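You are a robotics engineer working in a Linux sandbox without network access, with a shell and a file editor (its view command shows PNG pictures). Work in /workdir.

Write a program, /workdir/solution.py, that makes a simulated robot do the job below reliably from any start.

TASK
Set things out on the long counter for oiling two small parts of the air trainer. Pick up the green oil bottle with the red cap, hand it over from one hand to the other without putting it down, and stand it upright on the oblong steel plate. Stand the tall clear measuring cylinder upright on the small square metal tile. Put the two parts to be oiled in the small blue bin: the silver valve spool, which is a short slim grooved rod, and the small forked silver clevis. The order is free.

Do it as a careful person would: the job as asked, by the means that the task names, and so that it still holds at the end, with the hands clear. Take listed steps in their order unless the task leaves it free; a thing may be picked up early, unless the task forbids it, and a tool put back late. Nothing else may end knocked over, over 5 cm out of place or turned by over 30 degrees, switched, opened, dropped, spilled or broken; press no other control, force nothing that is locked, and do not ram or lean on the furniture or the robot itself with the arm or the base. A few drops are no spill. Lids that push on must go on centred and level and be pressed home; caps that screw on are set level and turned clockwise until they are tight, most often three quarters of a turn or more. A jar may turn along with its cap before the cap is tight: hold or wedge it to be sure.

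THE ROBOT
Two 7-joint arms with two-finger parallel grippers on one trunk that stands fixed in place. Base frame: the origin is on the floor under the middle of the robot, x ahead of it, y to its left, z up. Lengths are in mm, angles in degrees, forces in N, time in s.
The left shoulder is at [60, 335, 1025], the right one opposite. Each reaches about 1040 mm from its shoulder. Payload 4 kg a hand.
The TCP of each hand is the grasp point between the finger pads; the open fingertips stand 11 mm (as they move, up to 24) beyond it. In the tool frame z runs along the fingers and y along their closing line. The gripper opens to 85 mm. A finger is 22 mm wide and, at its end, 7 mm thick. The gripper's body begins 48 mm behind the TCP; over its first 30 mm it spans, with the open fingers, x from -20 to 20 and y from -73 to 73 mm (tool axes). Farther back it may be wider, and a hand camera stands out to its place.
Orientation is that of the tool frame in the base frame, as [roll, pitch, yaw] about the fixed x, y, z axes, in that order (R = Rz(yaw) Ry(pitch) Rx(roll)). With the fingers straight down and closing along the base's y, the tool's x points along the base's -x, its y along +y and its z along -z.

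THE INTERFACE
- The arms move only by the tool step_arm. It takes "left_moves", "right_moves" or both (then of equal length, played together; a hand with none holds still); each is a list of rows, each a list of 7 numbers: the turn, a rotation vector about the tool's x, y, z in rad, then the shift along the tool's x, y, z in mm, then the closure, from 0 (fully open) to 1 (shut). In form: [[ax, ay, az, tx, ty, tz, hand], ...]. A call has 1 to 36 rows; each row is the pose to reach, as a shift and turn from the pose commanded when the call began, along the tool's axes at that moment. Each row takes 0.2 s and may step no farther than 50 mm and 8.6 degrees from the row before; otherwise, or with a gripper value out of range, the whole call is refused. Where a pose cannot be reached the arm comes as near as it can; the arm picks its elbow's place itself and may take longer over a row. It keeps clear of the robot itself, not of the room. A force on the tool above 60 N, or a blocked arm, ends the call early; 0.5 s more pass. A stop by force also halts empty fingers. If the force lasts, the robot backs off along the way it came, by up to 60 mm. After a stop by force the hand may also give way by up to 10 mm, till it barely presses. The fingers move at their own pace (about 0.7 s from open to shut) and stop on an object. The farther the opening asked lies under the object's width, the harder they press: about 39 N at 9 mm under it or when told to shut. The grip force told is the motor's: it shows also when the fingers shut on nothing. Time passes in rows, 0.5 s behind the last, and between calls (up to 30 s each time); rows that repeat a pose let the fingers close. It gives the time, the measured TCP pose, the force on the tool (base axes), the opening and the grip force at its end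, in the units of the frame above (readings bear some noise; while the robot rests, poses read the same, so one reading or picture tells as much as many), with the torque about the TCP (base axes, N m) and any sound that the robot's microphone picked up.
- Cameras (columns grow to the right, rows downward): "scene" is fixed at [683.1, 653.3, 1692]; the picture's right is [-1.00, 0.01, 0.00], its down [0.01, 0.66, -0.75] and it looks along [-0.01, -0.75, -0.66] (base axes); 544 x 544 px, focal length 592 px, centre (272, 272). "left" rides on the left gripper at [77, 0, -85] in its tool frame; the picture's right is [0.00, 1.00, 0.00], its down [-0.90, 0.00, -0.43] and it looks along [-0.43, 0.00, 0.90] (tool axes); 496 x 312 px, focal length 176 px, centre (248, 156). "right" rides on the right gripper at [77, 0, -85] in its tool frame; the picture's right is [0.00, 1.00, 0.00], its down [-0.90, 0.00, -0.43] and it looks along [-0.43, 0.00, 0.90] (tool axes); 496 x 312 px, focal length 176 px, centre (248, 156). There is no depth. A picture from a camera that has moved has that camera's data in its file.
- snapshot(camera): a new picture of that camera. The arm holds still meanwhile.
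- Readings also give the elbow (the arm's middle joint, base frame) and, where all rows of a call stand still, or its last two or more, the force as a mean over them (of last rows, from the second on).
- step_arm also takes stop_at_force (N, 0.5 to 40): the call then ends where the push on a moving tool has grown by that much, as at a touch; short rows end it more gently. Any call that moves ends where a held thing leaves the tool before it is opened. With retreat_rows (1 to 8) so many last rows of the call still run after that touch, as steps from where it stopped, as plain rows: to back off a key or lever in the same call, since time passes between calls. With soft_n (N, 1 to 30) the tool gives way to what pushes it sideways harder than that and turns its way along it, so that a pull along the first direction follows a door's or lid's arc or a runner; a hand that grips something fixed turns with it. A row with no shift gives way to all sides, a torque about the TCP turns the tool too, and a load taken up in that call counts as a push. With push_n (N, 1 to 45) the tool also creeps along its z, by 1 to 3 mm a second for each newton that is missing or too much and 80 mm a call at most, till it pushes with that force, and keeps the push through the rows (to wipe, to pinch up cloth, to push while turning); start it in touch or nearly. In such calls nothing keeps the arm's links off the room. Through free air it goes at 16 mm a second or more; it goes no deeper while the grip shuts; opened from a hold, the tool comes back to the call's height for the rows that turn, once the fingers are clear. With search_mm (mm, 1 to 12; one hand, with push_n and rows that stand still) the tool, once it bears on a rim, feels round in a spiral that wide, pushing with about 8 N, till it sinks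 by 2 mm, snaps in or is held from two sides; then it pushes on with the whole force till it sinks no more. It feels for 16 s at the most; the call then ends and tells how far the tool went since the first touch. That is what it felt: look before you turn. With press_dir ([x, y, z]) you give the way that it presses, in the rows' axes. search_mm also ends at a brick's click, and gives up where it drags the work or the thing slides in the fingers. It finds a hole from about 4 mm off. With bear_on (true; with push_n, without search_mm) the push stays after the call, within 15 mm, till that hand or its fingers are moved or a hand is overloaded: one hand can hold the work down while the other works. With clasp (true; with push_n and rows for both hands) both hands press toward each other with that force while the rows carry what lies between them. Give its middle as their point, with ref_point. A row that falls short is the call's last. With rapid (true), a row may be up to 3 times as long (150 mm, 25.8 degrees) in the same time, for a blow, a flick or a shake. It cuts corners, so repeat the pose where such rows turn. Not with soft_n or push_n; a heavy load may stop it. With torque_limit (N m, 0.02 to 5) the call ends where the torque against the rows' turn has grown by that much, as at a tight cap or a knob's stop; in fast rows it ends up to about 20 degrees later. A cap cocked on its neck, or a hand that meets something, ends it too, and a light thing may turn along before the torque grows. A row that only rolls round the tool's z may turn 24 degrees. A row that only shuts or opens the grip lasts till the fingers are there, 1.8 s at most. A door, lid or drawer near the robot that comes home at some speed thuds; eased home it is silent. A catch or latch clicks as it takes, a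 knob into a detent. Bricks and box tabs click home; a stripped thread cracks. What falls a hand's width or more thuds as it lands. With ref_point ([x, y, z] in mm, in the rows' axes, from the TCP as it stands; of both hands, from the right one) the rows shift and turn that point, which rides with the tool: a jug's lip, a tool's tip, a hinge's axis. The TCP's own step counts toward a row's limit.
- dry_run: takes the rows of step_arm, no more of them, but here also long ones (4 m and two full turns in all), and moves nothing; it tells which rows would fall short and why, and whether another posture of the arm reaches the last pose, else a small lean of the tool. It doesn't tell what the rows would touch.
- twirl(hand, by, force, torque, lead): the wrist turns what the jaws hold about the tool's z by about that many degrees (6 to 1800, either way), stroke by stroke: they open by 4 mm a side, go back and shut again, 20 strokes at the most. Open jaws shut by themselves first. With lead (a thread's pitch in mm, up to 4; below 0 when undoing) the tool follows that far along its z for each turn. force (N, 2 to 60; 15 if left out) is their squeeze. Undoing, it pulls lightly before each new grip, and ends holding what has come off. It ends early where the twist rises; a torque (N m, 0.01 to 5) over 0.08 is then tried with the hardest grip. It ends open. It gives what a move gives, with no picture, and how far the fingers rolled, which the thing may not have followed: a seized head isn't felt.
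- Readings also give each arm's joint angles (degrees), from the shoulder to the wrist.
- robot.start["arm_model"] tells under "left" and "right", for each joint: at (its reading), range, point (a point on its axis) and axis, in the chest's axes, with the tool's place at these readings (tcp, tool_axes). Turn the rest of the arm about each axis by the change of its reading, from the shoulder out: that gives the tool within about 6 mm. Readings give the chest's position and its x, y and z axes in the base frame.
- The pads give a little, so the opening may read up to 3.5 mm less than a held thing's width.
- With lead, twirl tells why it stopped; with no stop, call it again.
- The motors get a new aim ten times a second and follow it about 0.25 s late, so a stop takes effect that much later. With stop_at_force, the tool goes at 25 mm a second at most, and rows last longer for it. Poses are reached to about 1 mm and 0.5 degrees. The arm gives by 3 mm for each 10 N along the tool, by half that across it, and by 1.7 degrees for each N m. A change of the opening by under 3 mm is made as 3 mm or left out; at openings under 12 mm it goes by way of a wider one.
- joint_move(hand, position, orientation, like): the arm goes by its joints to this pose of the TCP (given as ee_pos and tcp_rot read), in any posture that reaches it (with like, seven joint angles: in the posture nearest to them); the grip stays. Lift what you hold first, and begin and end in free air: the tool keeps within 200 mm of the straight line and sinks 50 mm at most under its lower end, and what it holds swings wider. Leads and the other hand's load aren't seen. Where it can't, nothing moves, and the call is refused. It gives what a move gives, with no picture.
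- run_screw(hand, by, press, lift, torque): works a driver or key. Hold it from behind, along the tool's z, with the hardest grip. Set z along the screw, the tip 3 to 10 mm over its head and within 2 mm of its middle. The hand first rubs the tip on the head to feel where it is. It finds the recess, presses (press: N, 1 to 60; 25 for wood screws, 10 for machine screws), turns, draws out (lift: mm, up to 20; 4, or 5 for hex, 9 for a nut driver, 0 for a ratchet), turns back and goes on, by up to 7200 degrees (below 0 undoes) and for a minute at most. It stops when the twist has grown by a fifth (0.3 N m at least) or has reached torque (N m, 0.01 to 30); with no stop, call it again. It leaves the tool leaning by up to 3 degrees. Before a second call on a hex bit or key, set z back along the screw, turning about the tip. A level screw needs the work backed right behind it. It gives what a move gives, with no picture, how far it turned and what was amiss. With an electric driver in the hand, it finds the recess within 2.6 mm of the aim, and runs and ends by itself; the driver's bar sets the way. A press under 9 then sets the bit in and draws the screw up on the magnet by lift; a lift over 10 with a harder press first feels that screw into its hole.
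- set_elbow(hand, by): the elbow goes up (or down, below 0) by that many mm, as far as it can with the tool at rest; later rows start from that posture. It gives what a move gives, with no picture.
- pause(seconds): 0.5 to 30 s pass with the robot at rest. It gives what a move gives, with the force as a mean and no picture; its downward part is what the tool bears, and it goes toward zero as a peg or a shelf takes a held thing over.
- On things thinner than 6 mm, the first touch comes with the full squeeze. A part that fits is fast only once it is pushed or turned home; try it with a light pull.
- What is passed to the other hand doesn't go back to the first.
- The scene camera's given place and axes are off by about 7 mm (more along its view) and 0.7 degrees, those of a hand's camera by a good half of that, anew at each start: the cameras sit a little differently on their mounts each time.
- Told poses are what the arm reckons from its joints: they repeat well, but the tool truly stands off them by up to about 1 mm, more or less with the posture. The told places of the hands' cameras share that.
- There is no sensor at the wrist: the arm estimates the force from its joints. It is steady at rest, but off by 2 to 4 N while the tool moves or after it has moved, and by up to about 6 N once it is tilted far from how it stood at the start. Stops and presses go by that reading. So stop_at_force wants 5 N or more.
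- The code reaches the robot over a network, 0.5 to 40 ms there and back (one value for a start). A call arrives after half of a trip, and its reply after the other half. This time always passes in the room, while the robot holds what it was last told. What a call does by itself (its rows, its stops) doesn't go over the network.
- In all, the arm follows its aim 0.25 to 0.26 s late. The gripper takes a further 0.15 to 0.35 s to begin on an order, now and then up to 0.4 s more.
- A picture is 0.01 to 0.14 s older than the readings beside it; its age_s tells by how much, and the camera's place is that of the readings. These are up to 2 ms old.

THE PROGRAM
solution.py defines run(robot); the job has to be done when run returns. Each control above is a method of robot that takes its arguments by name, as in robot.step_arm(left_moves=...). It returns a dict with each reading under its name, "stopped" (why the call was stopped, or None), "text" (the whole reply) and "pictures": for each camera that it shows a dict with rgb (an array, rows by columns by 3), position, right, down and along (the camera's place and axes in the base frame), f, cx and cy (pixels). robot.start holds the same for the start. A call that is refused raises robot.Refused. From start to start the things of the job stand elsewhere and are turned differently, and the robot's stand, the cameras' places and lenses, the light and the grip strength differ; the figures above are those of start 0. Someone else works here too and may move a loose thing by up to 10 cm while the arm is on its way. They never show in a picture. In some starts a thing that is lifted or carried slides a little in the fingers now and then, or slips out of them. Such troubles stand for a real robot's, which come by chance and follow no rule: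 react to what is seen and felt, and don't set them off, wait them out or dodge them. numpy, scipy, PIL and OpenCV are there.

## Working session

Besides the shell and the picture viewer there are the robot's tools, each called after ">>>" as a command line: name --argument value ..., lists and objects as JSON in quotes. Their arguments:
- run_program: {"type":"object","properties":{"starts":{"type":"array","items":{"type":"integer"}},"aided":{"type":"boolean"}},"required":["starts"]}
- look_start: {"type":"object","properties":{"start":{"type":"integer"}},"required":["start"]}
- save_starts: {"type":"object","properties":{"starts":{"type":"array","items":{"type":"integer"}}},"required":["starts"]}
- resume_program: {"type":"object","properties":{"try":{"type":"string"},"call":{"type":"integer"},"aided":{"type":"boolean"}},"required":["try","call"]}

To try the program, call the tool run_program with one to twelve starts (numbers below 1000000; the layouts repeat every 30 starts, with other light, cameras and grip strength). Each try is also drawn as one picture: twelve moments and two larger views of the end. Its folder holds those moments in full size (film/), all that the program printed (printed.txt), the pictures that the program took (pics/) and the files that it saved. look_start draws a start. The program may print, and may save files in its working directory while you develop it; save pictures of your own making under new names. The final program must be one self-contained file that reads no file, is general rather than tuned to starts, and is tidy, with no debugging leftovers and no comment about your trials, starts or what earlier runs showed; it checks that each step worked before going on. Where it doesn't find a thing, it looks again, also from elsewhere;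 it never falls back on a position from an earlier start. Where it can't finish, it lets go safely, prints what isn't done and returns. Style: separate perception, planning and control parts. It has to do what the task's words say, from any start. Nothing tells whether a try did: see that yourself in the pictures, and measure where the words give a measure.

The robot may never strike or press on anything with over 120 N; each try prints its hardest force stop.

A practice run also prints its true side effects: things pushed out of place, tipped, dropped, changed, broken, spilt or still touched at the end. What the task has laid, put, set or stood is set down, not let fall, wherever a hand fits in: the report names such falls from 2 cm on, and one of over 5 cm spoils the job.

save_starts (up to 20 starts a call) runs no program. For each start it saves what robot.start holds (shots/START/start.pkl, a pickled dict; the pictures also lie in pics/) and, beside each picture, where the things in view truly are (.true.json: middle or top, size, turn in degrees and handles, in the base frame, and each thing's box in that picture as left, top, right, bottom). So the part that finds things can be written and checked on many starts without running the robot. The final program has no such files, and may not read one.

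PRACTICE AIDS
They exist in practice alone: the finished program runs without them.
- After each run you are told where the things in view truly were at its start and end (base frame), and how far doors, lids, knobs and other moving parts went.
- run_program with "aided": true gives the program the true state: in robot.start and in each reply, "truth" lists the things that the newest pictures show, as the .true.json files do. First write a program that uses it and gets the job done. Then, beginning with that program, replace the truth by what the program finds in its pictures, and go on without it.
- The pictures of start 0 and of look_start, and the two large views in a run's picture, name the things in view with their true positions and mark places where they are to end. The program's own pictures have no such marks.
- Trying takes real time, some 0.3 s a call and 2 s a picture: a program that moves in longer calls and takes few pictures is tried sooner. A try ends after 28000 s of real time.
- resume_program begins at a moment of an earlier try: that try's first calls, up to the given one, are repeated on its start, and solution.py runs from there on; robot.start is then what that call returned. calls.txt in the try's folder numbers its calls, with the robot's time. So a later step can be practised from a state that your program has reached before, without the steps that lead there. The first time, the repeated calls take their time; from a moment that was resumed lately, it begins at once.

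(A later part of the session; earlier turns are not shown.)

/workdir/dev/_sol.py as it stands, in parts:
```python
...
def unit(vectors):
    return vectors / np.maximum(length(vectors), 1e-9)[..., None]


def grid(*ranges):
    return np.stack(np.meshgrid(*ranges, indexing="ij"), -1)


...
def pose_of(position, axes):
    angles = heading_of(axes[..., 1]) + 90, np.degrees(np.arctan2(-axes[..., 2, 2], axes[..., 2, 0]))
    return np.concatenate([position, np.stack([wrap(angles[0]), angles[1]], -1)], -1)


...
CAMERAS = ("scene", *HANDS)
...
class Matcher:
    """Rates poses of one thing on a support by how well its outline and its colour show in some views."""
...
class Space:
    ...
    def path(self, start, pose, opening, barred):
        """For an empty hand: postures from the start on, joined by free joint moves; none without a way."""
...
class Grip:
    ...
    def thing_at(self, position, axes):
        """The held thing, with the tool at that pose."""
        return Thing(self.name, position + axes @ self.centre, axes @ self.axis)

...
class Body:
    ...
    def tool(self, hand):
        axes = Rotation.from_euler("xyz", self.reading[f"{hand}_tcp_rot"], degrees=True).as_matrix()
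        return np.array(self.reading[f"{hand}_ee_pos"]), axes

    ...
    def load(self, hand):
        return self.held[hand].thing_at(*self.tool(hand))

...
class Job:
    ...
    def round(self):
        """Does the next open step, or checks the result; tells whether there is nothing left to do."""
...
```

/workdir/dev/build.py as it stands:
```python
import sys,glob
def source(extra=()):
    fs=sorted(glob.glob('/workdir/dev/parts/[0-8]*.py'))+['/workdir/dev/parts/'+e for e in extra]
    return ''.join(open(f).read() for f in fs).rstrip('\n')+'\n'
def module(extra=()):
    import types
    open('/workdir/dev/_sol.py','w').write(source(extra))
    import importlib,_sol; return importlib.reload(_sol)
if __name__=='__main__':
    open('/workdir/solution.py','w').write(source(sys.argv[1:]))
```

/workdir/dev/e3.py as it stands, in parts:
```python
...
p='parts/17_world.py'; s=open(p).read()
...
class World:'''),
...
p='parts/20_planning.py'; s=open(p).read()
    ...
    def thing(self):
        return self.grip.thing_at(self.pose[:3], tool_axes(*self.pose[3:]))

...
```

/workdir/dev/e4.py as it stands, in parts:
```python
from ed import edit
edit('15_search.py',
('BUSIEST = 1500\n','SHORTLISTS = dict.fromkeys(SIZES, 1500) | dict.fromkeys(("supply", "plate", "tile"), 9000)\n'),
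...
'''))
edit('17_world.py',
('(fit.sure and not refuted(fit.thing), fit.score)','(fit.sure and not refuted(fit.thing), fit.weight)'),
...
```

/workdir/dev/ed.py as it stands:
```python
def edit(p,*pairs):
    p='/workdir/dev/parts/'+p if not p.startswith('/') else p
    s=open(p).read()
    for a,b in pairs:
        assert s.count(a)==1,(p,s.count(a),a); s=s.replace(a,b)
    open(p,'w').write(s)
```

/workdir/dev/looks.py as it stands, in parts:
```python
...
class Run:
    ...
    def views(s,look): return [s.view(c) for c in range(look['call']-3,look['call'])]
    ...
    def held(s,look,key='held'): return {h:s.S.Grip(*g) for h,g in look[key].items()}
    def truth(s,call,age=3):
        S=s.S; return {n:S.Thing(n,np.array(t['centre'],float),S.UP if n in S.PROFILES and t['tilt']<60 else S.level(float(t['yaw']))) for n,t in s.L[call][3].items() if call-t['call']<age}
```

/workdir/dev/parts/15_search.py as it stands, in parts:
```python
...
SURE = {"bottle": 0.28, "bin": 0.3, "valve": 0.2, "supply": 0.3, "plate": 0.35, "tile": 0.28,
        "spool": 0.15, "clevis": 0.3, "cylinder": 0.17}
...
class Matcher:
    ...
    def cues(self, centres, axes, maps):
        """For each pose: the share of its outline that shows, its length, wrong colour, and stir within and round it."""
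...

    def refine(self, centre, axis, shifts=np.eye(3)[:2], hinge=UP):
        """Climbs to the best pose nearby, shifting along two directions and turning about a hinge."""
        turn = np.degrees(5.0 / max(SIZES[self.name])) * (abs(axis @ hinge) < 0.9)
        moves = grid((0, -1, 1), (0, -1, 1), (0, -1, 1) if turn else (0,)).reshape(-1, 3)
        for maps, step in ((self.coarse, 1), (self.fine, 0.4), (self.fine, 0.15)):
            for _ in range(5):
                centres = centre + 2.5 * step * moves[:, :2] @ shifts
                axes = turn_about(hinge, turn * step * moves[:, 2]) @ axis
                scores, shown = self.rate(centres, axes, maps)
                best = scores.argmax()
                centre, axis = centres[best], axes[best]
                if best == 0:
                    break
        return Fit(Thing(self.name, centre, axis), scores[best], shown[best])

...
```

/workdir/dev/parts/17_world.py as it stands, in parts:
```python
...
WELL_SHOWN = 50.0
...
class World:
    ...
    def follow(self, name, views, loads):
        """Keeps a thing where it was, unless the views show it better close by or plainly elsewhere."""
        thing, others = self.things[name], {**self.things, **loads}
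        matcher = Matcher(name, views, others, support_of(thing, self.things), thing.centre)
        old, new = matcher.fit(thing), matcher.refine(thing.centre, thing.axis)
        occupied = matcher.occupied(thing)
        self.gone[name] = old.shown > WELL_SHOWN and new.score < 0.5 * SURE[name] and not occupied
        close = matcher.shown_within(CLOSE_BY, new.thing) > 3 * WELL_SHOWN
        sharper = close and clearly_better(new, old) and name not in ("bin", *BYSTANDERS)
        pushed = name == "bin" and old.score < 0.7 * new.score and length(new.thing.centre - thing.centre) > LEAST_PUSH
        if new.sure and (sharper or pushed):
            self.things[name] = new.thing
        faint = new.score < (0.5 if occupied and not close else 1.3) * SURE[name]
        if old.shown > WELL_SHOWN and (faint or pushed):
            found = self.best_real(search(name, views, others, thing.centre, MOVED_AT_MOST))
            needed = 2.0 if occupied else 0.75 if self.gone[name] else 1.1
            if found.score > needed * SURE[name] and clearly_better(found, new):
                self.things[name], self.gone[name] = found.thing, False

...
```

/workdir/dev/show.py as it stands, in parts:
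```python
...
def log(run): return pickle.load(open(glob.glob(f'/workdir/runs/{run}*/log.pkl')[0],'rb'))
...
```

View /workdir/dev/m0.png

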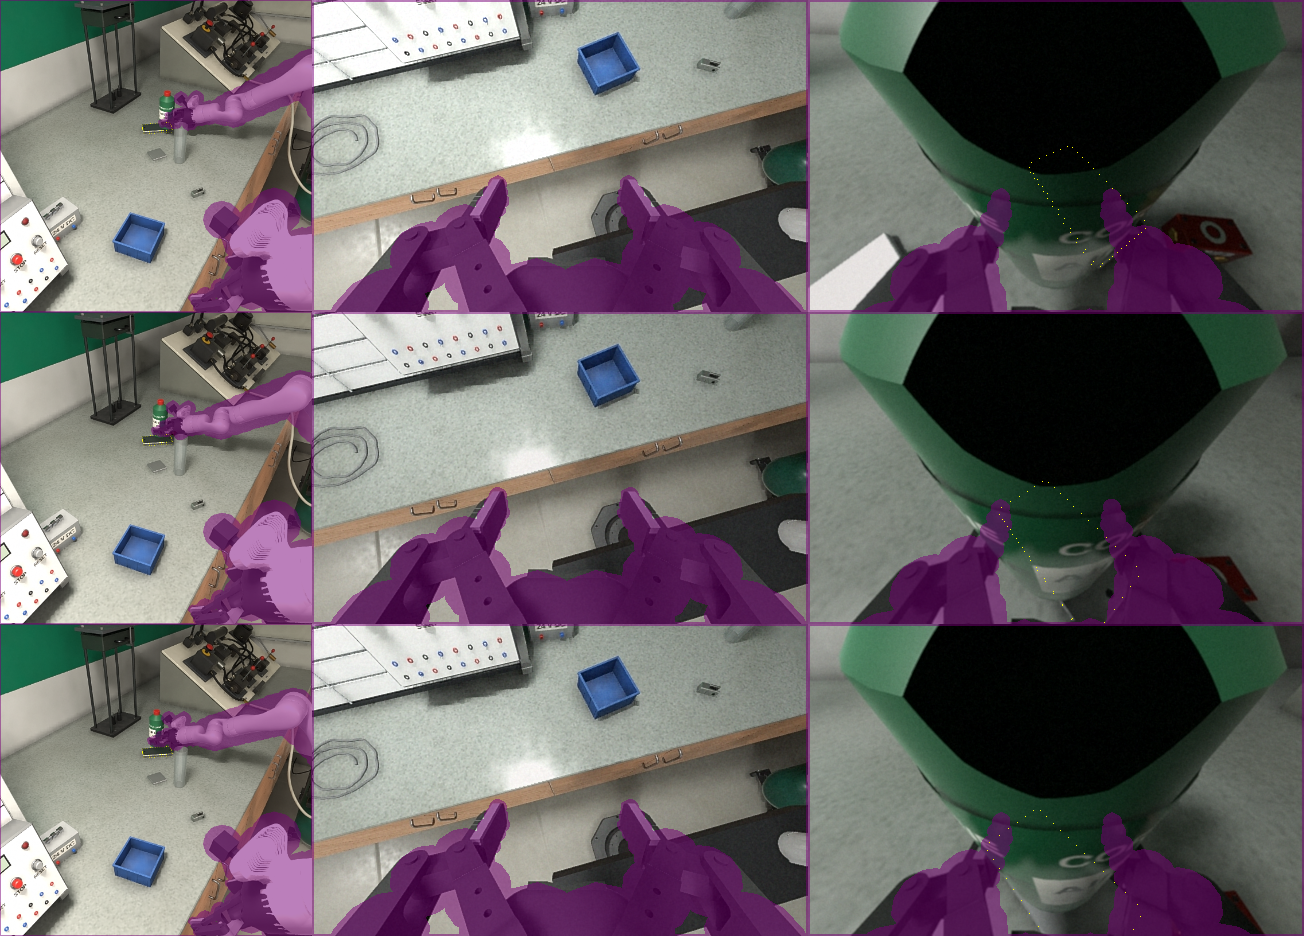

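```bash
cd /workdir/dev; export OMP_NUM_THREADS=1 OPENBLAS_NUM_THREADS=1
python3 - <<'E'
from ed import edit
edit('15_search.py',('''    def refine(self, centre, axis, shifts''','''    def outlined(self, thing):
        """Whether a thing's outline shows plainly, however it looks within."""
        return self.cues(thing.centre[None], thing.axis[None], self.fine)[0][0] > 0.35

    def refine(self, centre, axis, shifts'''))
edit('17_world.py',("""        self.gone[name] = old.shown > WELL_SHOWN and new.score < 0.5 * SURE[name] and not occupied
""","""        traces = new.score > 0.5 * SURE[name] or occupied or matcher.outlined(thing)
        self.gone[name] = old.shown > WELL_SHOWN and not traces
"""))
E
python3 build.py 90_truth.py; wc -l ../solution.py
```

```text
2143 ../solution.py
```

>>> run_program --starts '[65,68,72,74,75,76,77,78,79,90]' --aided true

```text
start 65: the program ran to its end; ended at 318 s after 323 calls; force stops 0; side effects: none; picture: runs/022_start65/film.png
truly, at the start (base frame, mm): air tool oil can middle [481.0, -211.0, 985.0], turned 128.0 degrees; steel slide plate middle [821.0, -142.0, 906.0], turned -23.0 degrees; measuring cylinder middle [640.0, -366.0, 985.0], turned 56.0 degrees; polished metal tile middle [832.0, 184.0, 904.0], turned -128.0 degrees; valve spool middle [832.0, 370.0, 983.0], turned -90.0 degrees; bin blue top [620.0, 130.0, 903.0], turned 175.0 degrees; rod clevis middle [463.0, 76.0, 910.0], turned -169.0 degrees; parts bin middle [620.0, 130.0, 925.0], turned 175.0 degrees
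truly, at the end (base frame, mm): air tool oil can middle [822.0, -141.0, 997.0], turned 44.0 degrees; steel slide plate middle [821.0, -142.0, 906.0], turned -23.0 degrees; measuring cylinder middle [832.0, 186.0, 994.0], turned 73.0 degrees; polished metal tile middle [832.0, 184.0, 904.0], turned -128.0 degrees; valve spool middle [621.0, 110.0, 911.0], turned 174.0 degrees; bin blue top [620.0, 130.0, 903.0], turned 175.0 degrees; rod clevis middle [623.0, 128.0, 913.0], turned 174.0 degrees; counter reset button middle [703.0, 520.0, 1108.0], slid to -0.0 (shut 0.0, open 5.0); relay box stop button middle [703.0, 575.0, 1108.0], slid to -0.0 (shut 0.0, open 5.0); relay box start button middle [703.0, 630.0, 1108.0], slid to -0.0 (shut 0.0, open 5.0)
truly, parts that move: counter reset button slides from 0 (shut) to 5 (open) mm: -0 at the start, -0 to -0 on the way, -0 at the end; relay box stop button slides from 0 (shut) to 5 (open) mm: -0 at the start, -0 to -0 on the way, -0 at the end; relay box start button slides from 0 (shut) to 5 (open) mm: -0 at the start, -0 to -0 on the way, -0 at the end
17 bottle l 18 
109 cylinder l 36 
175 clevis l 21 
245 spool l 1 
calls 324 looks 68 cpu 97

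start 68: the program ran to its end; ended at 319 s after 320 calls; force stops 0; side effects: none; picture: runs/022_start68/film.png
truly, at the start (base frame, mm): air tool oil can middle [516.0, -622.0, 985.0], turned 129.0 degrees; steel slide plate middle [829.0, -177.0, 906.0], turned -115.0 degrees; measuring cylinder middle [720.0, -420.0, 985.0], turned 112.0 degrees; polished metal tile middle [685.0, -150.0, 904.0], turned 104.0 degrees; valve spool middle [830.0, 203.0, 983.0], turned -90.0 degrees; bin blue top [536.0, -64.0, 903.0], turned 87.0 degrees; rod clevis middle [758.0, -35.0, 910.0], turned -57.0 degrees; parts bin middle [536.0, -64.0, 925.0], turned 87.0 degrees
truly, at the end (base frame, mm): air tool oil can middle [828.0, -176.0, 997.0], turned -68.0 degrees; steel slide plate middle [829.0, -177.0, 906.0], turned -115.0 degrees; measuring cylinder middle [686.0, -149.0, 994.0], turned 136.0 degrees; polished metal tile middle [685.0, -150.0, 904.0], turned 104.0 degrees; valve spool middle [531.0, -73.0, 911.0], turned -48.0 degrees; bin blue top [536.0, -64.0, 903.0], turned 87.0 degrees; rod clevis middle [547.0, -56.0, 913.0], turned -48.0 degrees
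truly, parts that move: counter reset button slides from 0 (shut) to 5 (open) mm: -0 at the start, -0 to -0 on the way, -0 at the end; fifth cupboard left door turns from 0 (shut) to 100 (open) degrees: 0 at the start, 0 to 0 on the way, 0 at the end; relay box stop button slides from 0 (shut) to 5 (open) mm: -0 at the start, -0 to -0 on the way, -0 at the end
17 bottle r -2 
  call 40 WRONG bottle [-1.  -2.4 28.5] tilt 0
  call 52 WRONG bottle [ 2.5 -1.  28.4] tilt 1
  call 72 WRONG bottle [ 1.9  2.2 28. ] tilt 1
  call 88 slid bottle to 119
121 clevis r 21 
189 cylinder r 36 
232 spool l -2 
calls 321 looks 67 cpu 90

start 72: the program ran to its end; ended at 327 s after 319 calls; force stops 0; side effects: none; picture: runs/022_start72/film.png
truly, at the start (base frame, mm): air tool oil can middle [489.0, -401.0, 985.0], turned -20.0 degrees; steel slide plate middle [835.0, -37.0, 906.0], turned 141.0 degrees; measuring cylinder middle [508.0, -97.0, 985.0], turned -42.0 degrees; polished metal tile middle [681.0, 25.0, 904.0], turned 70.0 degrees; valve spool middle [780.0, 208.0, 983.0], turned -90.0 degrees; bin blue top [480.0, 157.0, 903.0], turned -37.0 degrees; rod clevis middle [660.0, -239.0, 910.0], turned -73.0 degrees; parts bin middle [480.0, 157.0, 925.0], turned -37.0 degrees
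truly, at the end (base frame, mm): air tool oil can middle [834.0, -37.0, 997.0], turned -61.0 degrees; steel slide plate middle [835.0, -37.0, 906.0], turned 141.0 degrees; measuring cylinder middle [680.0, 25.0, 994.0], turned -47.0 degrees; polished metal tile middle [681.0, 25.0, 904.0], turned 70.0 degrees; valve spool middle [463.0, 129.0, 911.0], turned -37.0 degrees; bin blue top [481.0, 156.0, 903.0], turned -37.0 degrees; rod clevis middle [487.0, 169.0, 913.0], turned -82.0 degrees; counter reset button middle [703.0, 470.0, 1108.0], slid to -0.0 (shut 0.0, open 5.0); relay box stop button middle [703.0, 525.0, 1108.0], slid to -0.0 (shut 0.0, open 5.0); parts bin middle [481.0, 156.0, 925.0], turned -37.0 degrees; relay box start button middle [703.0, 580.0, 1108.0], slid to -0.0 (shut 0.0, open 5.0)
truly, parts that move: counter reset button slides from 0 (shut) to 5 (open) mm: -0 at the start, -0 to -0 on the way, -0 at the end; relay box stop button slides from 0 (shut) to 5 (open) mm: -0 at the start, -0 to -0 on the way, -0 at the end; relay box start button slides from 0 (shut) to 5 (open) mm: -0 at the start, -0 to -0 on the way, -0 at the end; fourth cupboard left door turns from 0 (shut) to 100 (open) degrees: 0 at the start, 0 to 0 on the way, 0 at the end
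17 cylinder l 33 
64 clevis r 23 
136 bottle l 18 
244 spool l 0 
  call 315 moved spool [-5.4 -8.4  0. ]
calls 320 looks 66 cpu 95

start 74: the program ran to its end; ended at 467 s after 394 calls; force stops 0; side effects: none; picture: runs/022_start74/film.png
truly, at the start (base frame, mm): air tool oil can middle [460.0, -188.0, 985.0], turned 24.0 degrees; steel slide plate middle [866.0, -238.0, 906.0], turned 68.0 degrees; measuring cylinder middle [680.0, -330.0, 985.0], turned -35.0 degrees; polished metal tile middle [834.0, 30.0, 904.0], turned 13.0 degrees; valve spool middle [728.0, 320.0, 983.0], turned -90.0 degrees; bin blue top [660.0, 150.0, 903.0], turned -28.0 degrees; rod clevis middle [518.0, 106.0, 910.0], turned 81.0 degrees; parts bin middle [660.0, 150.0, 925.0], turned -28.0 degrees
truly, at the end (base frame, mm): air tool oil can middle [866.0, -238.0, 997.0], turned -51.0 degrees; steel slide plate middle [866.0, -238.0, 906.0], turned 68.0 degrees; measuring cylinder middle [833.0, 29.0, 994.0], turned -27.0 degrees; polished metal tile middle [834.0, 30.0, 904.0], turned 13.0 degrees; valve spool middle [676.0, 152.0, 911.0], turned -72.0 degrees; bin blue top [660.0, 150.0, 903.0], turned -28.0 degrees; rod clevis middle [652.0, 147.0, 913.0], turned 108.0 degrees; counter reset button middle [703.0, 470.0, 1108.0], slid to -0.0 (shut 0.0, open 5.0); relay box stop button middle [703.0, 525.0, 1108.0], slid to -0.0 (shut 0.0, open 5.0); relay box start button middle [703.0, 580.0, 1108.0], slid to -0.0 (shut 0.0, open 5.0)
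truly, parts that move: counter reset button slides from 0 (shut) to 5 (open) mm: -0 at the start, -0 to -0 on the way, -0 at the end; relay box stop button slides from 0 (shut) to 5 (open) mm: -0 at the start, -0 to -0 on the way, -0 at the end; relay box start button slides from 0 (shut) to 5 (open) mm: -0 at the start, -0 to -0 on the way, -0 at the end
17 cylinder l 35 
  call 49 slid cylinder to 143
  call 53 slid cylinder to 158
  call 53 WRONG cylinder [-3.3  2.8 30.8] tilt 1
Trying again: the load has slid too far in the left hand.
Trying again: the load has slid too far in the left hand.
Planning anew: the load has slid too far in the left hand.
92 cylinder l 36 
143 bottle l 19 
239 clevis l 20 
  call 254 moved clevis [ 27.1 -45.8   0. ]
Planning anew: the clevis isn't where it was.
258 clevis l 22 
319 spool l 5 
calls 395 looks 80 cpu 181

start 75: the program ran to its end; ended at 332 s after 293 calls; force stops 0; side effects: none; picture: runs/022_start75/film.png
truly, at the start (base frame, mm): air tool oil can middle [659.0, -400.0, 985.0], turned -89.0 degrees; steel slide plate middle [855.0, -279.0, 906.0], turned 134.0 degrees; measuring cylinder middle [696.0, -232.0, 985.0], turned -45.0 degrees; polished metal tile middle [537.0, 51.0, 904.0], turned 13.0 degrees; valve spool middle [780.0, 191.0, 983.0], turned -90.0 degrees; bin blue top [775.0, 25.0, 903.0], turned 27.0 degrees; rod clevis middle [543.0, -206.0, 910.0], turned 133.0 degrees
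truly, at the end (base frame, mm): air tool oil can middle [856.0, -278.0, 997.0], turned -162.0 degrees; steel slide plate middle [855.0, -279.0, 906.0], turned 134.0 degrees; measuring cylinder middle [537.0, 49.0, 994.0], turned -45.0 degrees; polished metal tile middle [537.0, 51.0, 904.0], turned 13.0 degrees; valve spool middle [758.0, 17.0, 911.0], turned -63.0 degrees; bin blue top [775.0, 25.0, 903.0], turned 27.0 degrees; rod clevis middle [798.0, 39.0, 913.0], turned 119.0 degrees; counter reset button middle [703.0, 420.0, 1108.0], slid to -0.0 (shut 0.0, open 5.0); relay box stop button middle [703.0, 475.0, 1108.0], slid to -0.0 (shut 0.0, open 5.0); relay box start button middle [703.0, 530.0, 1108.0], slid to -0.0 (shut 0.0, open 5.0); relay box power switch middle [709.0, 610.0, 1148.0], turned to 0.0 degrees (shut 0.0, open 90.0)
truly, parts that move: counter reset button slides from 0 (shut) to 5 (open) mm: -0 at the start, -0 to -0 on the way, -0 at the end; relay box stop button slides from 0 (shut) to 5 (open) mm: -0 at the start, -0 to -0 on the way, -0 at the end; relay box start button slides from 0 (shut) to 5 (open) mm: -0 at the start, -0 to -0 on the way, -0 at the end; relay box power switch turns from 0 (shut) to 90 (open) degrees: 0 at the start, 0 to 0 on the way, 0 at the end; fourth cupboard right door turns from 0 (shut) to 100 (open) degrees: 0 at the start, 0 to 0 on the way, 0 at the end
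17 cylinder r 33 
68 bottle l 7 
159 clevis r 4 
  call 213 moved clevis [7.5 5.5 0. ]
213 spool l -14 
calls 294 looks 60 cpu 105

start 76: the program ran to its end; ended at 366 s after 303 calls; force stops 0; side effects: none; picture: runs/022_start76/film.png
truly, at the start (base frame, mm): air tool oil can middle [456.0, -273.0, 985.0], turned 18.0 degrees; steel slide plate middle [888.0, -71.0, 906.0], turned -132.0 degrees; measuring cylinder middle [628.0, -194.0, 985.0], turned 55.0 degrees; polished metal tile middle [512.0, 59.0, 904.0], turned -62.0 degrees; valve spool middle [780.0, 324.0, 983.0], turned -90.0 degrees; bin blue top [577.0, 267.0, 903.0], turned -163.0 degrees; rod clevis middle [688.0, 81.0, 910.0], turned 107.0 degrees; parts bin middle [577.0, 267.0, 925.0], turned -163.0 degrees
truly, at the end (base frame, mm): air tool oil can middle [879.0, -78.0, 997.0], turned -59.0 degrees; steel slide plate middle [888.0, -71.0, 906.0], turned -132.0 degrees; measuring cylinder middle [512.0, 59.0, 994.0], turned 29.0 degrees; polished metal tile middle [512.0, 59.0, 904.0], turned -62.0 degrees; valve spool middle [557.0, 260.0, 911.0], turned -74.0 degrees; bin blue top [577.0, 267.0, 903.0], turned -163.0 degrees; rod clevis middle [577.0, 267.0, 913.0], turned 107.0 degrees; counter reset button middle [703.0, 520.0, 1108.0], slid to -0.0 (shut 0.0, open 5.0); parts bin middle [577.0, 267.0, 925.0], turned -163.0 degrees; relay box stop button middle [703.0, 575.0, 1108.0], slid to -0.0 (shut 0.0, open 5.0); relay box start button middle [703.0, 630.0, 1108.0], slid to -0.0 (shut 0.0, open 5.0)
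truly, parts that move: counter reset button slides from 0 (shut) to 5 (open) mm: -0 at the start, -0 to -0 on the way, -0 at the end; relay box stop button slides from 0 (shut) to 5 (open) mm: -0 at the start, -0 to -0 on the way, -0 at the end; relay box start button slides from 0 (shut) to 5 (open) mm: -0 at the start, -0 to -0 on the way, -0 at the end; air motor lever turns from -28 (shut) to 28 (open) degrees: 0 at the start, 0 to 0 on the way, 0 at the end; fourth cupboard left door turns from 0 (shut) to 100 (open) degrees: 0 at the start, 0 to 0 on the way, 0 at the end
17 cylinder l 32 
64 bottle l 14 
173 clevis l 22 
  call 188 moved clevis [-38.6  66.2   0. ]
Planning anew: the clevis isn't where it was.
192 clevis l 19 
249 spool l 5 
calls 304 looks 63 cpu 132

start 77: the program ran to its end; ended at 311 s after 264 calls; force stops 0; side effects: none; picture: runs/022_start77/film.png
truly, at the start (base frame, mm): air tool oil can middle [878.0, -279.0, 985.0], turned -65.0 degrees; steel slide plate middle [894.0, 74.0, 906.0], turned 151.0 degrees; measuring cylinder middle [639.0, -152.0, 985.0], turned 99.0 degrees; polished metal tile middle [665.0, -61.0, 904.0], turned -68.0 degrees; valve spool middle [820.0, 370.0, 983.0], turned -90.0 degrees; bin blue top [461.0, 68.0, 903.0], turned 75.0 degrees; rod clevis middle [647.0, 66.0, 910.0], turned -88.0 degrees; parts bin middle [461.0, 68.0, 925.0], turned 75.0 degrees
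truly, at the end (base frame, mm): air tool oil can middle [892.0, 73.0, 997.0], turned 22.0 degrees; steel slide plate middle [894.0, 74.0, 906.0], turned 151.0 degrees; measuring cylinder middle [663.0, -61.0, 994.0], turned 97.0 degrees; polished metal tile middle [665.0, -61.0, 904.0], turned -68.0 degrees; valve spool middle [465.0, 86.0, 911.0], turned -15.0 degrees; bin blue top [461.0, 68.0, 903.0], turned 75.0 degrees; rod clevis middle [461.0, 51.0, 913.0], turned -60.0 degrees; counter reset button middle [703.0, 520.0, 1108.0], slid to -0.0 (shut 0.0, open 5.0); relay box stop button middle [703.0, 575.0, 1108.0], slid to -0.0 (shut 0.0, open 5.0); relay box start button middle [703.0, 630.0, 1108.0], slid to -0.0 (shut 0.0, open 5.0)
truly, parts that move: counter reset button slides from 0 (shut) to 5 (open) mm: -0 at the start, -0 to -0 on the way, -0 at the end; relay box stop button slides from 0 (shut) to 5 (open) mm: -0 at the start, -0 to -0 on the way, -0 at the end; relay box start button slides from 0 (shut) to 5 (open) mm: -0 at the start, -0 to -0 on the way, -0 at the end; shock absorber rod slides from 0 (shut) to 23 (open) mm: -0 at the start, -0 to -0 on the way, -0 at the end; relay box power switch turns from 0 (shut) to 90 (open) degrees: 0 at the start, 0 to 0 on the way, 0 at the end; air trainer valve lever turns from -28 (shut) to 28 (open) degrees: -28 at the start, -28 to -28 on the way, -28 at the end
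  find WRONG supply [ 3.6 -7.6  0.5]
17 bottle r 14 
105 cylinder l 29 
144 clevis l 25 
202 spool l -4 
calls 265 looks 54 cpu 106

start 78: the program ran to its end; ended at 327 s after 315 calls; force stops 0; side effects: none; picture: runs/022_start78/film.png
truly, at the start (base frame, mm): air tool oil can middle [738.0, -332.0, 985.0], turned 131.0 degrees; steel slide plate middle [649.0, -72.0, 906.0], turned 49.0 degrees; measuring cylinder middle [564.0, -379.0, 985.0], turned -175.0 degrees; polished metal tile middle [800.0, -47.0, 904.0], turned 161.0 degrees; valve spool middle [701.0, 270.0, 983.0], turned -90.0 degrees; bin blue top [577.0, 103.0, 903.0], turned 42.0 degrees; rod clevis middle [564.0, -189.0, 910.0], turned 107.0 degrees; parts bin middle [577.0, 103.0, 925.0], turned 42.0 degrees; power supply box middle [697.0, 270.0, 937.0], turned -98.0 degrees
truly, at the end (base frame, mm): air tool oil can middle [647.0, -72.0, 997.0], turned -127.0 degrees; steel slide plate middle [649.0, -72.0, 906.0], turned 49.0 degrees; measuring cylinder middle [799.0, -46.0, 994.0], turned -171.0 degrees; polished metal tile middle [800.0, -47.0, 904.0], turned 161.0 degrees; valve spool middle [590.0, 115.0, 911.0], turned -48.0 degrees; bin blue top [577.0, 103.0, 903.0], turned 42.0 degrees; rod clevis middle [568.0, 88.0, 913.0], turned 87.0 degrees; relay box stop button middle [703.0, 475.0, 1108.0], slid to -0.0 (shut 0.0, open 5.0); relay box start button middle [703.0, 530.0, 1108.0], slid to -0.0 (shut 0.0, open 5.0); relay box power switch middle [709.0, 610.0, 1148.0], turned to 0.0 degrees (shut 0.0, open 90.0)
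truly, parts that move: counter reset button slides from 0 (shut) to 5 (open) mm: -0 at the start, -0 to -0 on the way, -0 at the end; relay box power switch turns from 0 (shut) to 90 (open) degrees: 0 at the start, 0 to 0 on the way, 0 at the end; relay box stop button slides from 0 (shut) to 5 (open) mm: -0 at the start, -0 to -0 on the way, -0 at the end; relay box start button slides from 0 (shut) to 5 (open) mm: -0 at the start, -0 to -0 on the way, -0 at the end; fourth cupboard right door turns from 0 (shut) to 100 (open) degrees: 0 at the start, 0 to 0 on the way, 0 at the end; fourth cupboard left door turns from 0 (shut) to 100 (open) degrees: 0 at the start, 0 to 0 on the way, 0 at the end; air trainer valve lever turns from -28 (shut) to 28 (open) degrees: -28 at the start, -28 to -28 on the way, -28 at the end
17 cylinder l 36 
80 clevis l 21 
150 bottle r 15 
245 spool l 9 
  call 310 moved spool [-7.1 -7.4  0. ]
  call 310 WRONG spool [-4.4 -4.6  0. ] tilt 21
calls 316 looks 66 cpu 115

start 79: the program ran to its end; ended at 475 s after 447 calls; force stops 0; side effects: none; picture: runs/022_start79/film.png
truly, at the start (base frame, mm): air tool oil can middle [475.0, -435.0, 985.0], turned -52.0 degrees; steel slide plate middle [739.0, -118.0, 906.0], turned -175.0 degrees; measuring cylinder middle [710.0, -371.0, 985.0], turned -70.0 degrees; polished metal tile middle [750.0, 71.0, 904.0], turned -46.0 degrees; valve spool middle [780.0, 268.0, 983.0], turned -90.0 degrees; bin blue top [554.0, -71.0, 903.0], turned -86.0 degrees; rod clevis middle [582.0, -305.0, 910.0], turned 169.0 degrees; parts bin middle [554.0, -71.0, 925.0], turned -86.0 degrees
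truly, at the end (base frame, mm): air tool oil can middle [739.0, -118.0, 997.0], turned 137.0 degrees; steel slide plate middle [739.0, -118.0, 906.0], turned -175.0 degrees; measuring cylinder middle [749.0, 72.0, 994.0], turned -66.0 degrees; polished metal tile middle [750.0, 71.0, 904.0], turned -46.0 degrees; valve spool middle [522.0, -41.0, 911.0], turned -89.0 degrees; bin blue top [548.0, -40.0, 903.0], turned -88.0 degrees; rod clevis middle [563.0, -36.0, 913.0], turned -134.0 degrees; counter reset button middle [703.0, 470.0, 1108.0], slid to -0.0 (shut 0.0, open 5.0); relay box stop button middle [703.0, 525.0, 1108.0], slid to -0.0 (shut 0.0, open 5.0); relay box start button middle [703.0, 580.0, 1108.0], slid to -0.0 (shut 0.0, open 5.0)
truly, parts that move: counter reset button slides from 0 (shut) to 5 (open) mm: -0 at the start, -0 to -0 on the way, -0 at the end; relay box stop button slides from 0 (shut) to 5 (open) mm: -0 at the start, -0 to -0 on the way, -0 at the end; relay box start button slides from 0 (shut) to 5 (open) mm: -0 at the start, -0 to -0 on the way, -0 at the end; fourth cupboard right door turns from 0 (shut) to 100 (open) degrees: 0 at the start, 0 to 0 on the way, 0 at the end
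17 bottle r 15 
  call 40 slid bottle to 101
  call 40 WRONG bottle [ 0.4  4.3 13.3] tilt 0
  call 52 WRONG bottle [-3.4  1.9 13.8] tilt 0
  call 60 WRONG bottle [-2.5 -2.1 13.5] tilt 1
  call 115 slid bottle to 52
134 cylinder r 35 
  after 135 joint_move REFUSED it found no way there; nothing moved [ 360.  380. 1230.] [-36.8 -20.5   0.   98.7 -27.3  79.7  51.5]
200 clevis r 21 
  call 217 moved clevis [28.1 44.2  0. ]
Planning anew: the clevis isn't where it was.
221 clevis r 22 
  call 248 moved bin [-1.5 11.5  0. ]
Trying again: the bin has moved, so the clevis may hang lower than reckoned.
Trying again: the bin has moved, so the clevis may hang lower than reckoned.
  call 270 moved bin [-3.5 12.5  0. ]
Planning anew: the bin has moved, so the clevis may hang lower than reckoned.
303 clevis r 21 
364 spool l 3 
calls 447 looks 98 cpu 184

start 90: the program ran to its end; ended at 312 s after 311 calls; force stops 0; side effects: none; picture: runs/022_start90/film.png
truly, at the start (base frame, mm): air tool oil can middle [477.0, -425.0, 985.0], turned 146.0 degrees; steel slide plate middle [858.0, -147.0, 906.0], turned -132.0 degrees; measuring cylinder middle [646.0, -442.0, 985.0], turned 151.0 degrees; polished metal tile middle [902.0, 62.0, 904.0], turned -130.0 degrees; valve spool middle [827.0, 270.0, 983.0], turned -90.0 degrees; bin blue top [473.0, 41.0, 903.0], turned 14.0 degrees; rod clevis middle [540.0, -170.0, 910.0], turned -34.0 degrees; parts bin middle [473.0, 41.0, 925.0], turned 14.0 degrees
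truly, at the end (base frame, mm): air tool oil can middle [858.0, -145.0, 997.0], turned 69.0 degrees; steel slide plate middle [858.0, -147.0, 906.0], turned -132.0 degrees; measuring cylinder middle [899.0, 63.0, 994.0], turned 165.0 degrees; polished metal tile middle [902.0, 62.0, 904.0], turned -130.0 degrees; valve spool middle [442.0, 31.0, 911.0], turned -76.0 degrees; bin blue top [473.0, 41.0, 903.0], turned 14.0 degrees; rod clevis middle [489.0, 40.0, 913.0], turned -31.0 degrees; relay box stop button middle [703.0, 475.0, 1108.0], slid to -0.0 (shut 0.0, open 5.0); relay box start button middle [703.0, 530.0, 1108.0], slid to -0.0 (shut 0.0, open 5.0)
truly, parts that move: counter reset button slides from 0 (shut) to 5 (open) mm: -0 at the start, -0 to -0 on the way, -0 at the end; relay box stop button slides from 0 (shut) to 5 (open) mm: -0 at the start, -0 to -0 on the way, -0 at the end; relay box start button slides from 0 (shut) to 5 (open) mm: -0 at the start, -0 to -0 on the way, -0 at the end; relay box power switch turns from 0 (shut) to 90 (open) degrees: 0 at the start, 0 to 0 on the way, 0 at the end; fourth cupboard right door turns from 0 (shut) to 100 (open) degrees: 0 at the start, 0 to 0 on the way, 0 at the end; fourth cupboard left door turns from 0 (shut) to 100 (open) degrees: 0 at the start, 0 to 0 on the way, 0 at the end
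17 bottle l 18 
122 cylinder r 30 
181 clevis l 25 
249 spool l -2 
calls 312 looks 65 cpu 86
```

```bash
cd /workdir/dev; export OMP_NUM_THREADS=1 OPENBLAS_NUM_THREADS=1; cat binlog.py; python3 binlog.py 022_start79 221 300 right clevis
```

```text
import pickle,numpy as np,sys
np.set_printoptions(precision=1,suppress=True,linewidth=200)
run,a,b,h,part=sys.argv[1],int(sys.argv[2]),int(sys.argv[3]),sys.argv[4],sys.argv[5]
L=pickle.load(open(f'/workdir/runs/{run}/log.pkl','rb')); K=pickle.load(open(f'/workdir/runs/{run}/looks.pkl','rb'))
bel={k['call']-1:k for k in K}
for i in range(a,b):
    n,k,r,T=L[i]
    if 'left_ee_pos' in r:
        T=L[i+3][3] if i+3<len(L) else T; B=bel.get(i+3)
        print(i,n[:4],np.array(r[h+'_ee_pos']),np.round(r[h+'_tcp_rot'][1:]),'|',np.int32(T[part]['centre']),'bin',np.int32(T['bin']['centre'][:2]),'bel',B['after']['bin'][1][:2] if B else '')
222 join [ 590.  -256.3 1011.8] [-10. -13.] | [ 611 -261  910] bin [554 -71] bel [553.4 -72.6]
226 step [ 598.9 -258.1  962.9] [-10. -13.] | [ 611 -261  910] bin [554 -71] bel [553.4 -72.6]
230 step [ 604.4 -258.9  928. ] [-10. -13.] | [ 610 -261  910] bin [554 -71] bel 
231 step [ 604.8 -258.6  928.5] [-10. -13.] | [ 610 -261  910] bin [554 -71] bel 
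232 step [ 604.7 -258.7  928.5] [-10. -13.] | [ 610 -261  910] bin [554 -71] bel 
233 step [ 604.8 -258.7  943.2] [-10. -13.] | [ 610 -261  910] bin [554 -71] bel [553.4 -72.6]
237 step [ 577.3 -161.2  979.5] [-10. -29.] | [ 582 -165  946] bin [554 -71] bel [553.4 -72.6]
241 step [ 574.7 -151.2  980.5] [-10. -31.] | [ 580 -155  947] bin [554 -71] bel [553.4 -72.6]
245 step [ 571.6 -139.   981.3] [-10. -32.] | [ 576 -143  948] bin [553 -61] bel [551.9 -61.1]
252 step [ 568.7 -129.7  981.1] [-10. -34.] | [ 574 -133  948] bin [551 -51] bel [549.8 -53.1]
259 step [ 568.9 -129.7  989.3] [-10. -34.] | [ 574 -133  956] bin [551 -51] bel [549.8 -53.1]
263 step [ 568.9 -129.7  989. ] [-10. -34.] | [ 574 -134  956] bin [551 -51] bel [549.8 -53.1]
267 step [ 563.3 -119.4  988.1] [-10. -34.] | [ 568 -123  955] bin [548 -40] bel [546.2 -40.6]
274 step [ 563.7 -120.6  988.3] [-10. -31.] | [ 568 -124  955] bin [548 -40] bel [546.2 -40.6]
278 step [ 563.1 -121.7  988.5] [-10. -26.] | [ 568 -125  955] bin [548 -40] bel [546.2 -40.6]
282 step [ 563.5 -123.3  989.4] [-10. -23.] | [ 569 -126  956] bin [548 -40] bel [546.2 -40.6]
286 step [ 565.1 -142.4  991.4] [-10.  40.] | [ 569 -140  958] bin [548 -40] bel [546.2 -40.6]
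290 step [ 565.  -155.5  992.5] [-10.  79.] | [ 566 -152  959] bin [548 -40] bel [546.2 -40.6]
294 step [ 566.  -154.9  950.9] [-10.  79.] | [ 568 -151  910] bin [548 -40] bel 
295 step [ 566.1 -154.9  943.5] [-10.  79.] | [ 568 -151  910] bin [548 -40] bel 
296 step [ 566.1 -154.9  943.5] [-10.  79.] | [ 568 -151  910] bin [548 -40] bel 
297 step [ 563.2 -168.7 1027.6] [-10.  79.] | [ 568 -151  910] bin [548 -40] bel [546.2 -40.6]
```

```bash
cd /workdir/dev; export OMP_NUM_THREADS=1 OPENBLAS_NUM_THREADS=1; cat show.py | head -40; python3 - <<'E'
import pickle,numpy as np,cv2
L=pickle.load(open('/workdir/runs/022_start79/log.pkl','rb'))
for i in range(229,300):
    n,k,r,T=L[i]
    if 'left_ee_pos' in r: print(i,n[:4],r['right_opening'],r['right_grasp_force'],{a:b for a,b in L[i+3][3]['clevis'].items() if a in('centre','tilt','yaw')})
ims=[L[i][2]['pictures']['right']['rgb'] for i in (229,236,240,248,270,293)]
cv2.imwrite('m0.png',np.vstack([np.hstack(ims[:3]),np.hstack(ims[3:])])[...,::-1])
E
```

```text
import pickle,sys,glob,numpy as np
np.set_printoptions(precision=1,suppress=True,linewidth=200)
def log(run): return pickle.load(open(glob.glob(f'/workdir/runs/{run}*/log.pkl')[0],'rb'))
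if __name__=='__main__':
    L=log(sys.argv[1]); a,b=int(sys.argv[2]),int(sys.argv[3]); thing=sys.argv[4] if len(sys.argv)>4 else None
    for i in range(a,min(b+1,len(L))):
        n,k,r,T=L[i][:4]
        tr=f" | {np.array(T[thing]['centre'])} y{T[thing]['yaw']:.0f} t{T[thing]['tilt']} age{i-T[thing]['call']}" if thing in T else ''
        if n=='snapshot': print(i,'snap',k['camera'],tr); continue
        h=k.get('hand') or ('left' if 'left_moves' in k else 'right')
        if h+'_ee_pos' not in r: print(i,n); continue
        print(i,n[:5],h[0],'t%.0f'%r['t'],np.array(r[h+'_ee_pos']),np.array(r[h+'_tcp_rot'])[1:],'F',np.array(r[h+'_contact_force']),'o',r[h+'_opening'],r[h+'_grasp_force'],(r['stopped'] or '')[:70],tr)
230 step 43.9 0.0 {'centre': [610.0, -261.0, 910.0], 'yaw': 166.0, 'tilt': 0}
231 step 24.8 0.1 {'centre': [610.0, -261.0, 910.0], 'yaw': 166.0, 'tilt': 0}
232 step 20.1 29.5 {'centre': [610.0, -261.0, 910.0], 'yaw': 166.0, 'tilt': 0}
233 step 20.1 29.0 {'centre': [610.0, -261.0, 910.0], 'yaw': 166.0, 'tilt': 0}
237 step 20.1 28.1 {'centre': [582.0, -165.0, 946.0], 'yaw': 151.0, 'tilt': 0}
241 step 20.1 27.0 {'centre': [580.0, -155.0, 947.0], 'yaw': 149.0, 'tilt': 0}
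245 step 20.1 27.8 {'centre': [576.0, -143.0, 948.0], 'yaw': 147.0, 'tilt': 0}
252 step 20.1 27.1 {'centre': [574.0, -133.0, 948.0], 'yaw': 146.0, 'tilt': 0}
259 step 20.1 27.5 {'centre': [574.0, -133.0, 956.0], 'yaw': 146.0, 'tilt': 0}
263 step 20.1 26.7 {'centre': [574.0, -134.0, 956.0], 'yaw': 146.0, 'tilt': 0}
267 step 20.1 27.8 {'centre': [568.0, -123.0, 955.0], 'yaw': 145.0, 'tilt': 0}
274 step 20.1 27.3 {'centre': [568.0, -124.0, 955.0], 'yaw': 149.0, 'tilt': 1}
278 step 20.1 27.1 {'centre': [568.0, -125.0, 955.0], 'yaw': 153.0, 'tilt': 1}
282 step 20.1 27.0 {'centre': [569.0, -126.0, 956.0], 'yaw': 157.0, 'tilt': 0}
286 step 20.1 27.9 {'centre': [569.0, -140.0, 958.0], 'yaw': -141.0, 'tilt': 1}
290 step 20.1 27.9 {'centre': [566.0, -152.0, 959.0], 'yaw': -101.0, 'tilt': 1}
294 step 20.1 27.5 {'centre': [568.0, -151.0, 910.0], 'yaw': -101.0, 'tilt': 0}
295 step 20.1 27.3 {'centre': [568.0, -151.0, 910.0], 'yaw': -101.0, 'tilt': 0}
296 step 43.6 0.1 {'centre': [568.0, -151.0, 910.0], 'yaw': -101.0, 'tilt': 0}
297 step 43.6 0.0 {'centre': [568.0, -151.0, 910.0], 'yaw': -101.0, 'tilt': 0}
```

View /workdir/dev/m0.png

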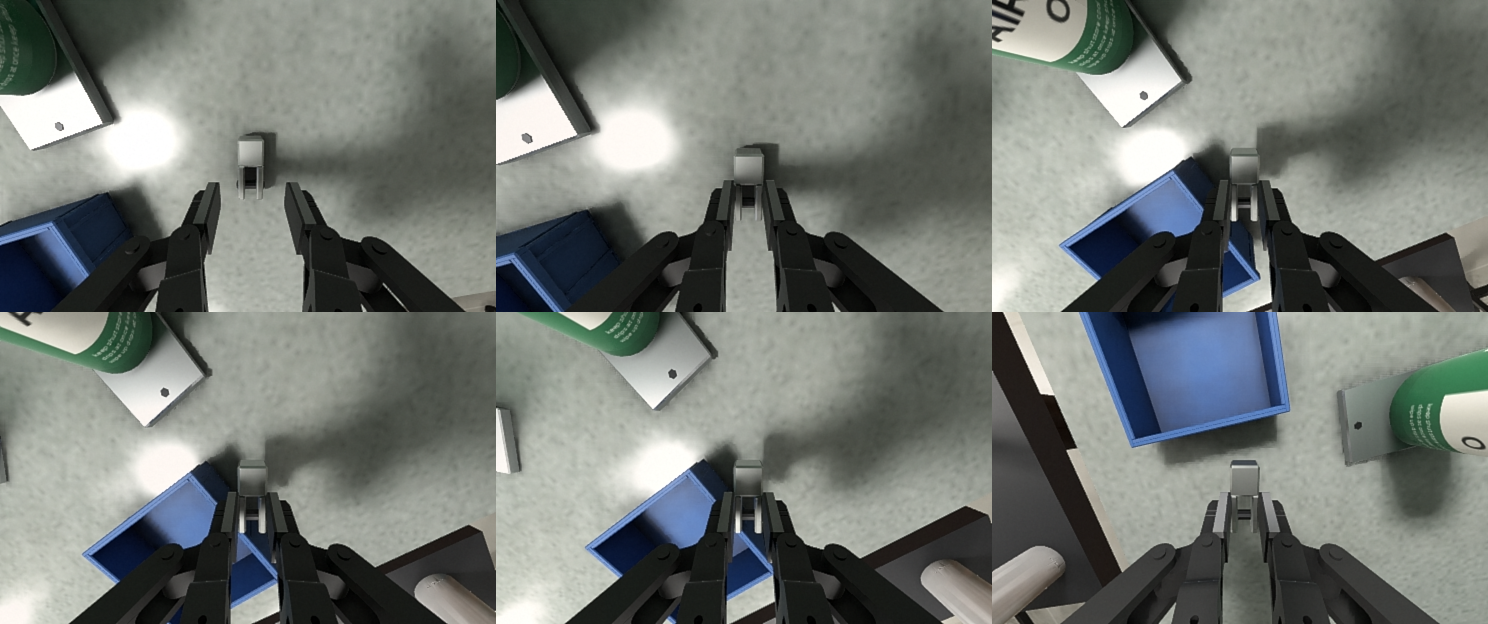

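```bash
cd /workdir/dev; export OMP_NUM_THREADS=1 OPENBLAS_NUM_THREADS=1
cat > t_part.py <<'E'
"""how far a held part hangs below the belief: truth against a 1-D outline fit"""
import build,looks,sys,glob,os,pickle,numpy as np,cv2
cv2.setNumThreads(1)
S=build.module()
DROPS=np.arange(-6,27,1.0)
def one(run):
    R=looks.Run(S,run); out=[]; first={}
    for lk in R.looks:
        call=lk['call']-1; T=R.truth(call,3); held=R.held(lk)
        for h in S.HANDS:
            if h not in held: first.pop(h,None)
        for h,g in held.items():
            if g.name not in S.PARTS: continue
            g=first.setdefault(h,g)
            if g.name not in T: continue
            pos,axes=R.tool(call,h); load=g.thing_at(pos,axes); d=T[g.name].centre-load.centre
            V=R.views(lk); row=dict(run=run,call=call,name=g.name,endwise=bool(g.endwise),d=d,dt=d@axes,tilt=R.L[call][3][g.name]['tilt'],pitch=S.pose_of(pos,axes)[4],z=load.centre[2])
            for key,views in(('hand',[V[S.CAMERAS.index(h)]]),('all',V)):
                m=S.Matcher(g.name,views,{},None,load.centre)
                side=S.unit(np.cross(axes[:,1],S.UP)); off=S.grid(DROPS,np.arange(-3,3.1,1.5),np.arange(-2,2.1,1))
                C=load.centre+off.reshape(-1,3)@np.array([-S.UP,side,axes[:,1]])
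                c=m.cues(C,np.tile(load.axis,(len(C),1)),m.fine)
                row[key]=np.float32(c[0].reshape(off.shape[:3])); row[key+'_shown']=c[1].mean()
            out.append(row)
    return out
if __name__=='__main__':
    from multiprocessing import Pool
    runs=[os.path.basename(r) for a in sys.argv[1:] for r in sorted(glob.glob('/workdir/runs/'+a))]
    with Pool(2) as p: D=sum(p.map(one,runs,1),[])
    pickle.dump(D,open('/tmp/part.pkl','wb')); print(len(D))
E
time python3 t_part.py '017*' '019*' '020*' '021*' '022*'
python3 - <<'E'
import pickle,numpy as np
np.set_printoptions(precision=1,suppress=True,linewidth=200)
D=pickle.load(open('/tmp/part.pkl','rb')); DROPS=np.arange(-6,27,1.0)
q=lambda x:np.percentile(x,[0,1,5,25,50,75,95,99,100])
for n in('clevis','spool'):
  for e in(False,True):
    A=[r for r in D if r['name']==n and r['endwise']==e]
    if not A: continue
    print(n,'endwise',e,len(A),'true drop',q([-r['d'][2] for r in A]),'tilt',q([r['tilt'] for r in A]),'shown',q([r['hand_shown'] for r in A]))
    for key in('hand','all'):
        print('  ',key,'1-D err',q([DROPS[r[key][:,2].max(-1).argmax()]+r['d'][2] for r in A]),'2-D err',q([DROPS[r[key].max((1,2)).argmax()]+r['d'][2] for r in A]),'score',(100*q([r[key][:,2].max() for r in A])).round())
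E
```

```text
1153
clevis endwise False 364 true drop [-1.1 -0.8 -0.5 -0.2  0.1  0.5 14.1 14.9 15. ] tilt [0. 0. 0. 0. 0. 1. 1. 2. 2.] shown [155.1 160.2 179.7 191.1 200.9 214.3 230.3 231.9 236.5]
   hand 1-D err [-8.7 -8.1 -5.2 -1.1 -0.   1.3  4.3  5.5 19.7] 2-D err [-14.   -6.1  -4.7  -0.9   1.    2.5   4.9   8.4  24.7] score [20. 24. 28. 33. 39. 47. 54. 61. 64.]
   all 1-D err [-8.7 -8.1 -4.9 -1.2 -0.1  1.   3.3  4.9  5.3] 2-D err [-17.   -8.3  -5.   -1.1   0.5   2.    4.2   5.8   8.4] score [23. 25. 28. 33. 39. 47. 53. 59. 61.]
clevis endwise True 130 true drop [-0.7 -0.6 -0.4 -0.2  0.1  0.4  0.6  0.9  1. ] tilt [ 0.   0.   0.   3.   4.  10.8 16.5 20.  20. ] shown [275.3 277.7 280.3 294.1 302.8 311.8 329.2 333.4 336.5]
   hand 1-D err [-7.  -5.8 -3.9 -1.1  0.2  2.3  8.1 14.2 14.4] 2-D err [-5.  -3.7 -1.1  1.8  4.7  7.8 12.8 14.4 14.7] score [27. 29. 35. 48. 56. 64. 73. 78. 78.]
   all 1-D err [-7.  -5.5 -3.6 -1.1  0.1  2.1  7.8 14.2 14.4] 2-D err [-5.  -3.9 -1.3  1.2  4.5  7.1 12.7 14.4 15.7] score [27. 28. 34. 48. 56. 64. 73. 77. 78.]
spool endwise False 28 true drop [-0.5 -0.4 -0.3  0.   0.2  0.2  0.6  0.7  0.7] tilt [0.  0.3 1.  1.  1.  2.  2.  2.  2. ] shown [245.4 245.5 246.5 252.  259.5 264.3 268.1 269.8 270.1]
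   hand 1-D err [-2.5 -2.4 -2.1 -0.6  0.8  1.7  2.1  2.9  3.2] 2-D err [-2.  -1.8 -1.3  0.1  1.2  3.   5.8  6.   6.1] score [21. 21. 23. 25. 27. 29. 33. 35. 35.]
   all 1-D err [-2.5 -2.4 -2.1 -0.6  0.8  1.7  2.1  2.9  3.2] 2-D err [-2.  -1.8 -1.3  0.   0.9  2.3  4.4  5.3  5.6] score [21. 21. 22. 26. 27. 29. 33. 35. 35.]
spool endwise True 631 true drop [-1.5 -1.1 -0.8 -0.3  0.1  0.5  2.5  3.5  3.7] tilt [ 0.  0.  1. 12. 24. 30. 38. 40. 41.] shown [305.9 307.1 313.4 326.5 335.  342.2 361.2 370.9 373.7]
   hand 1-D err [-6.8 -5.8 -3.  -1.3 -0.6  0.1  1.7  4.6  9.5] 2-D err [-8.7 -6.6 -5.8 -4.4 -3.  -0.9  2.3  3.1  4.2] score [21. 22. 26. 34. 39. 42. 47. 49. 54.]
   all 1-D err [-7.5 -6.  -3.1 -1.3 -0.6  0.   1.2  2.7  9.5] 2-D err [-7.6 -6.6 -5.8 -4.2 -2.6 -0.9  1.   3.   5.1] score [20. 21. 24. 31. 35. 39. 44. 49. 50.]
real	2m7.503s
user	4m4.859s
sys	0m3.751s
```

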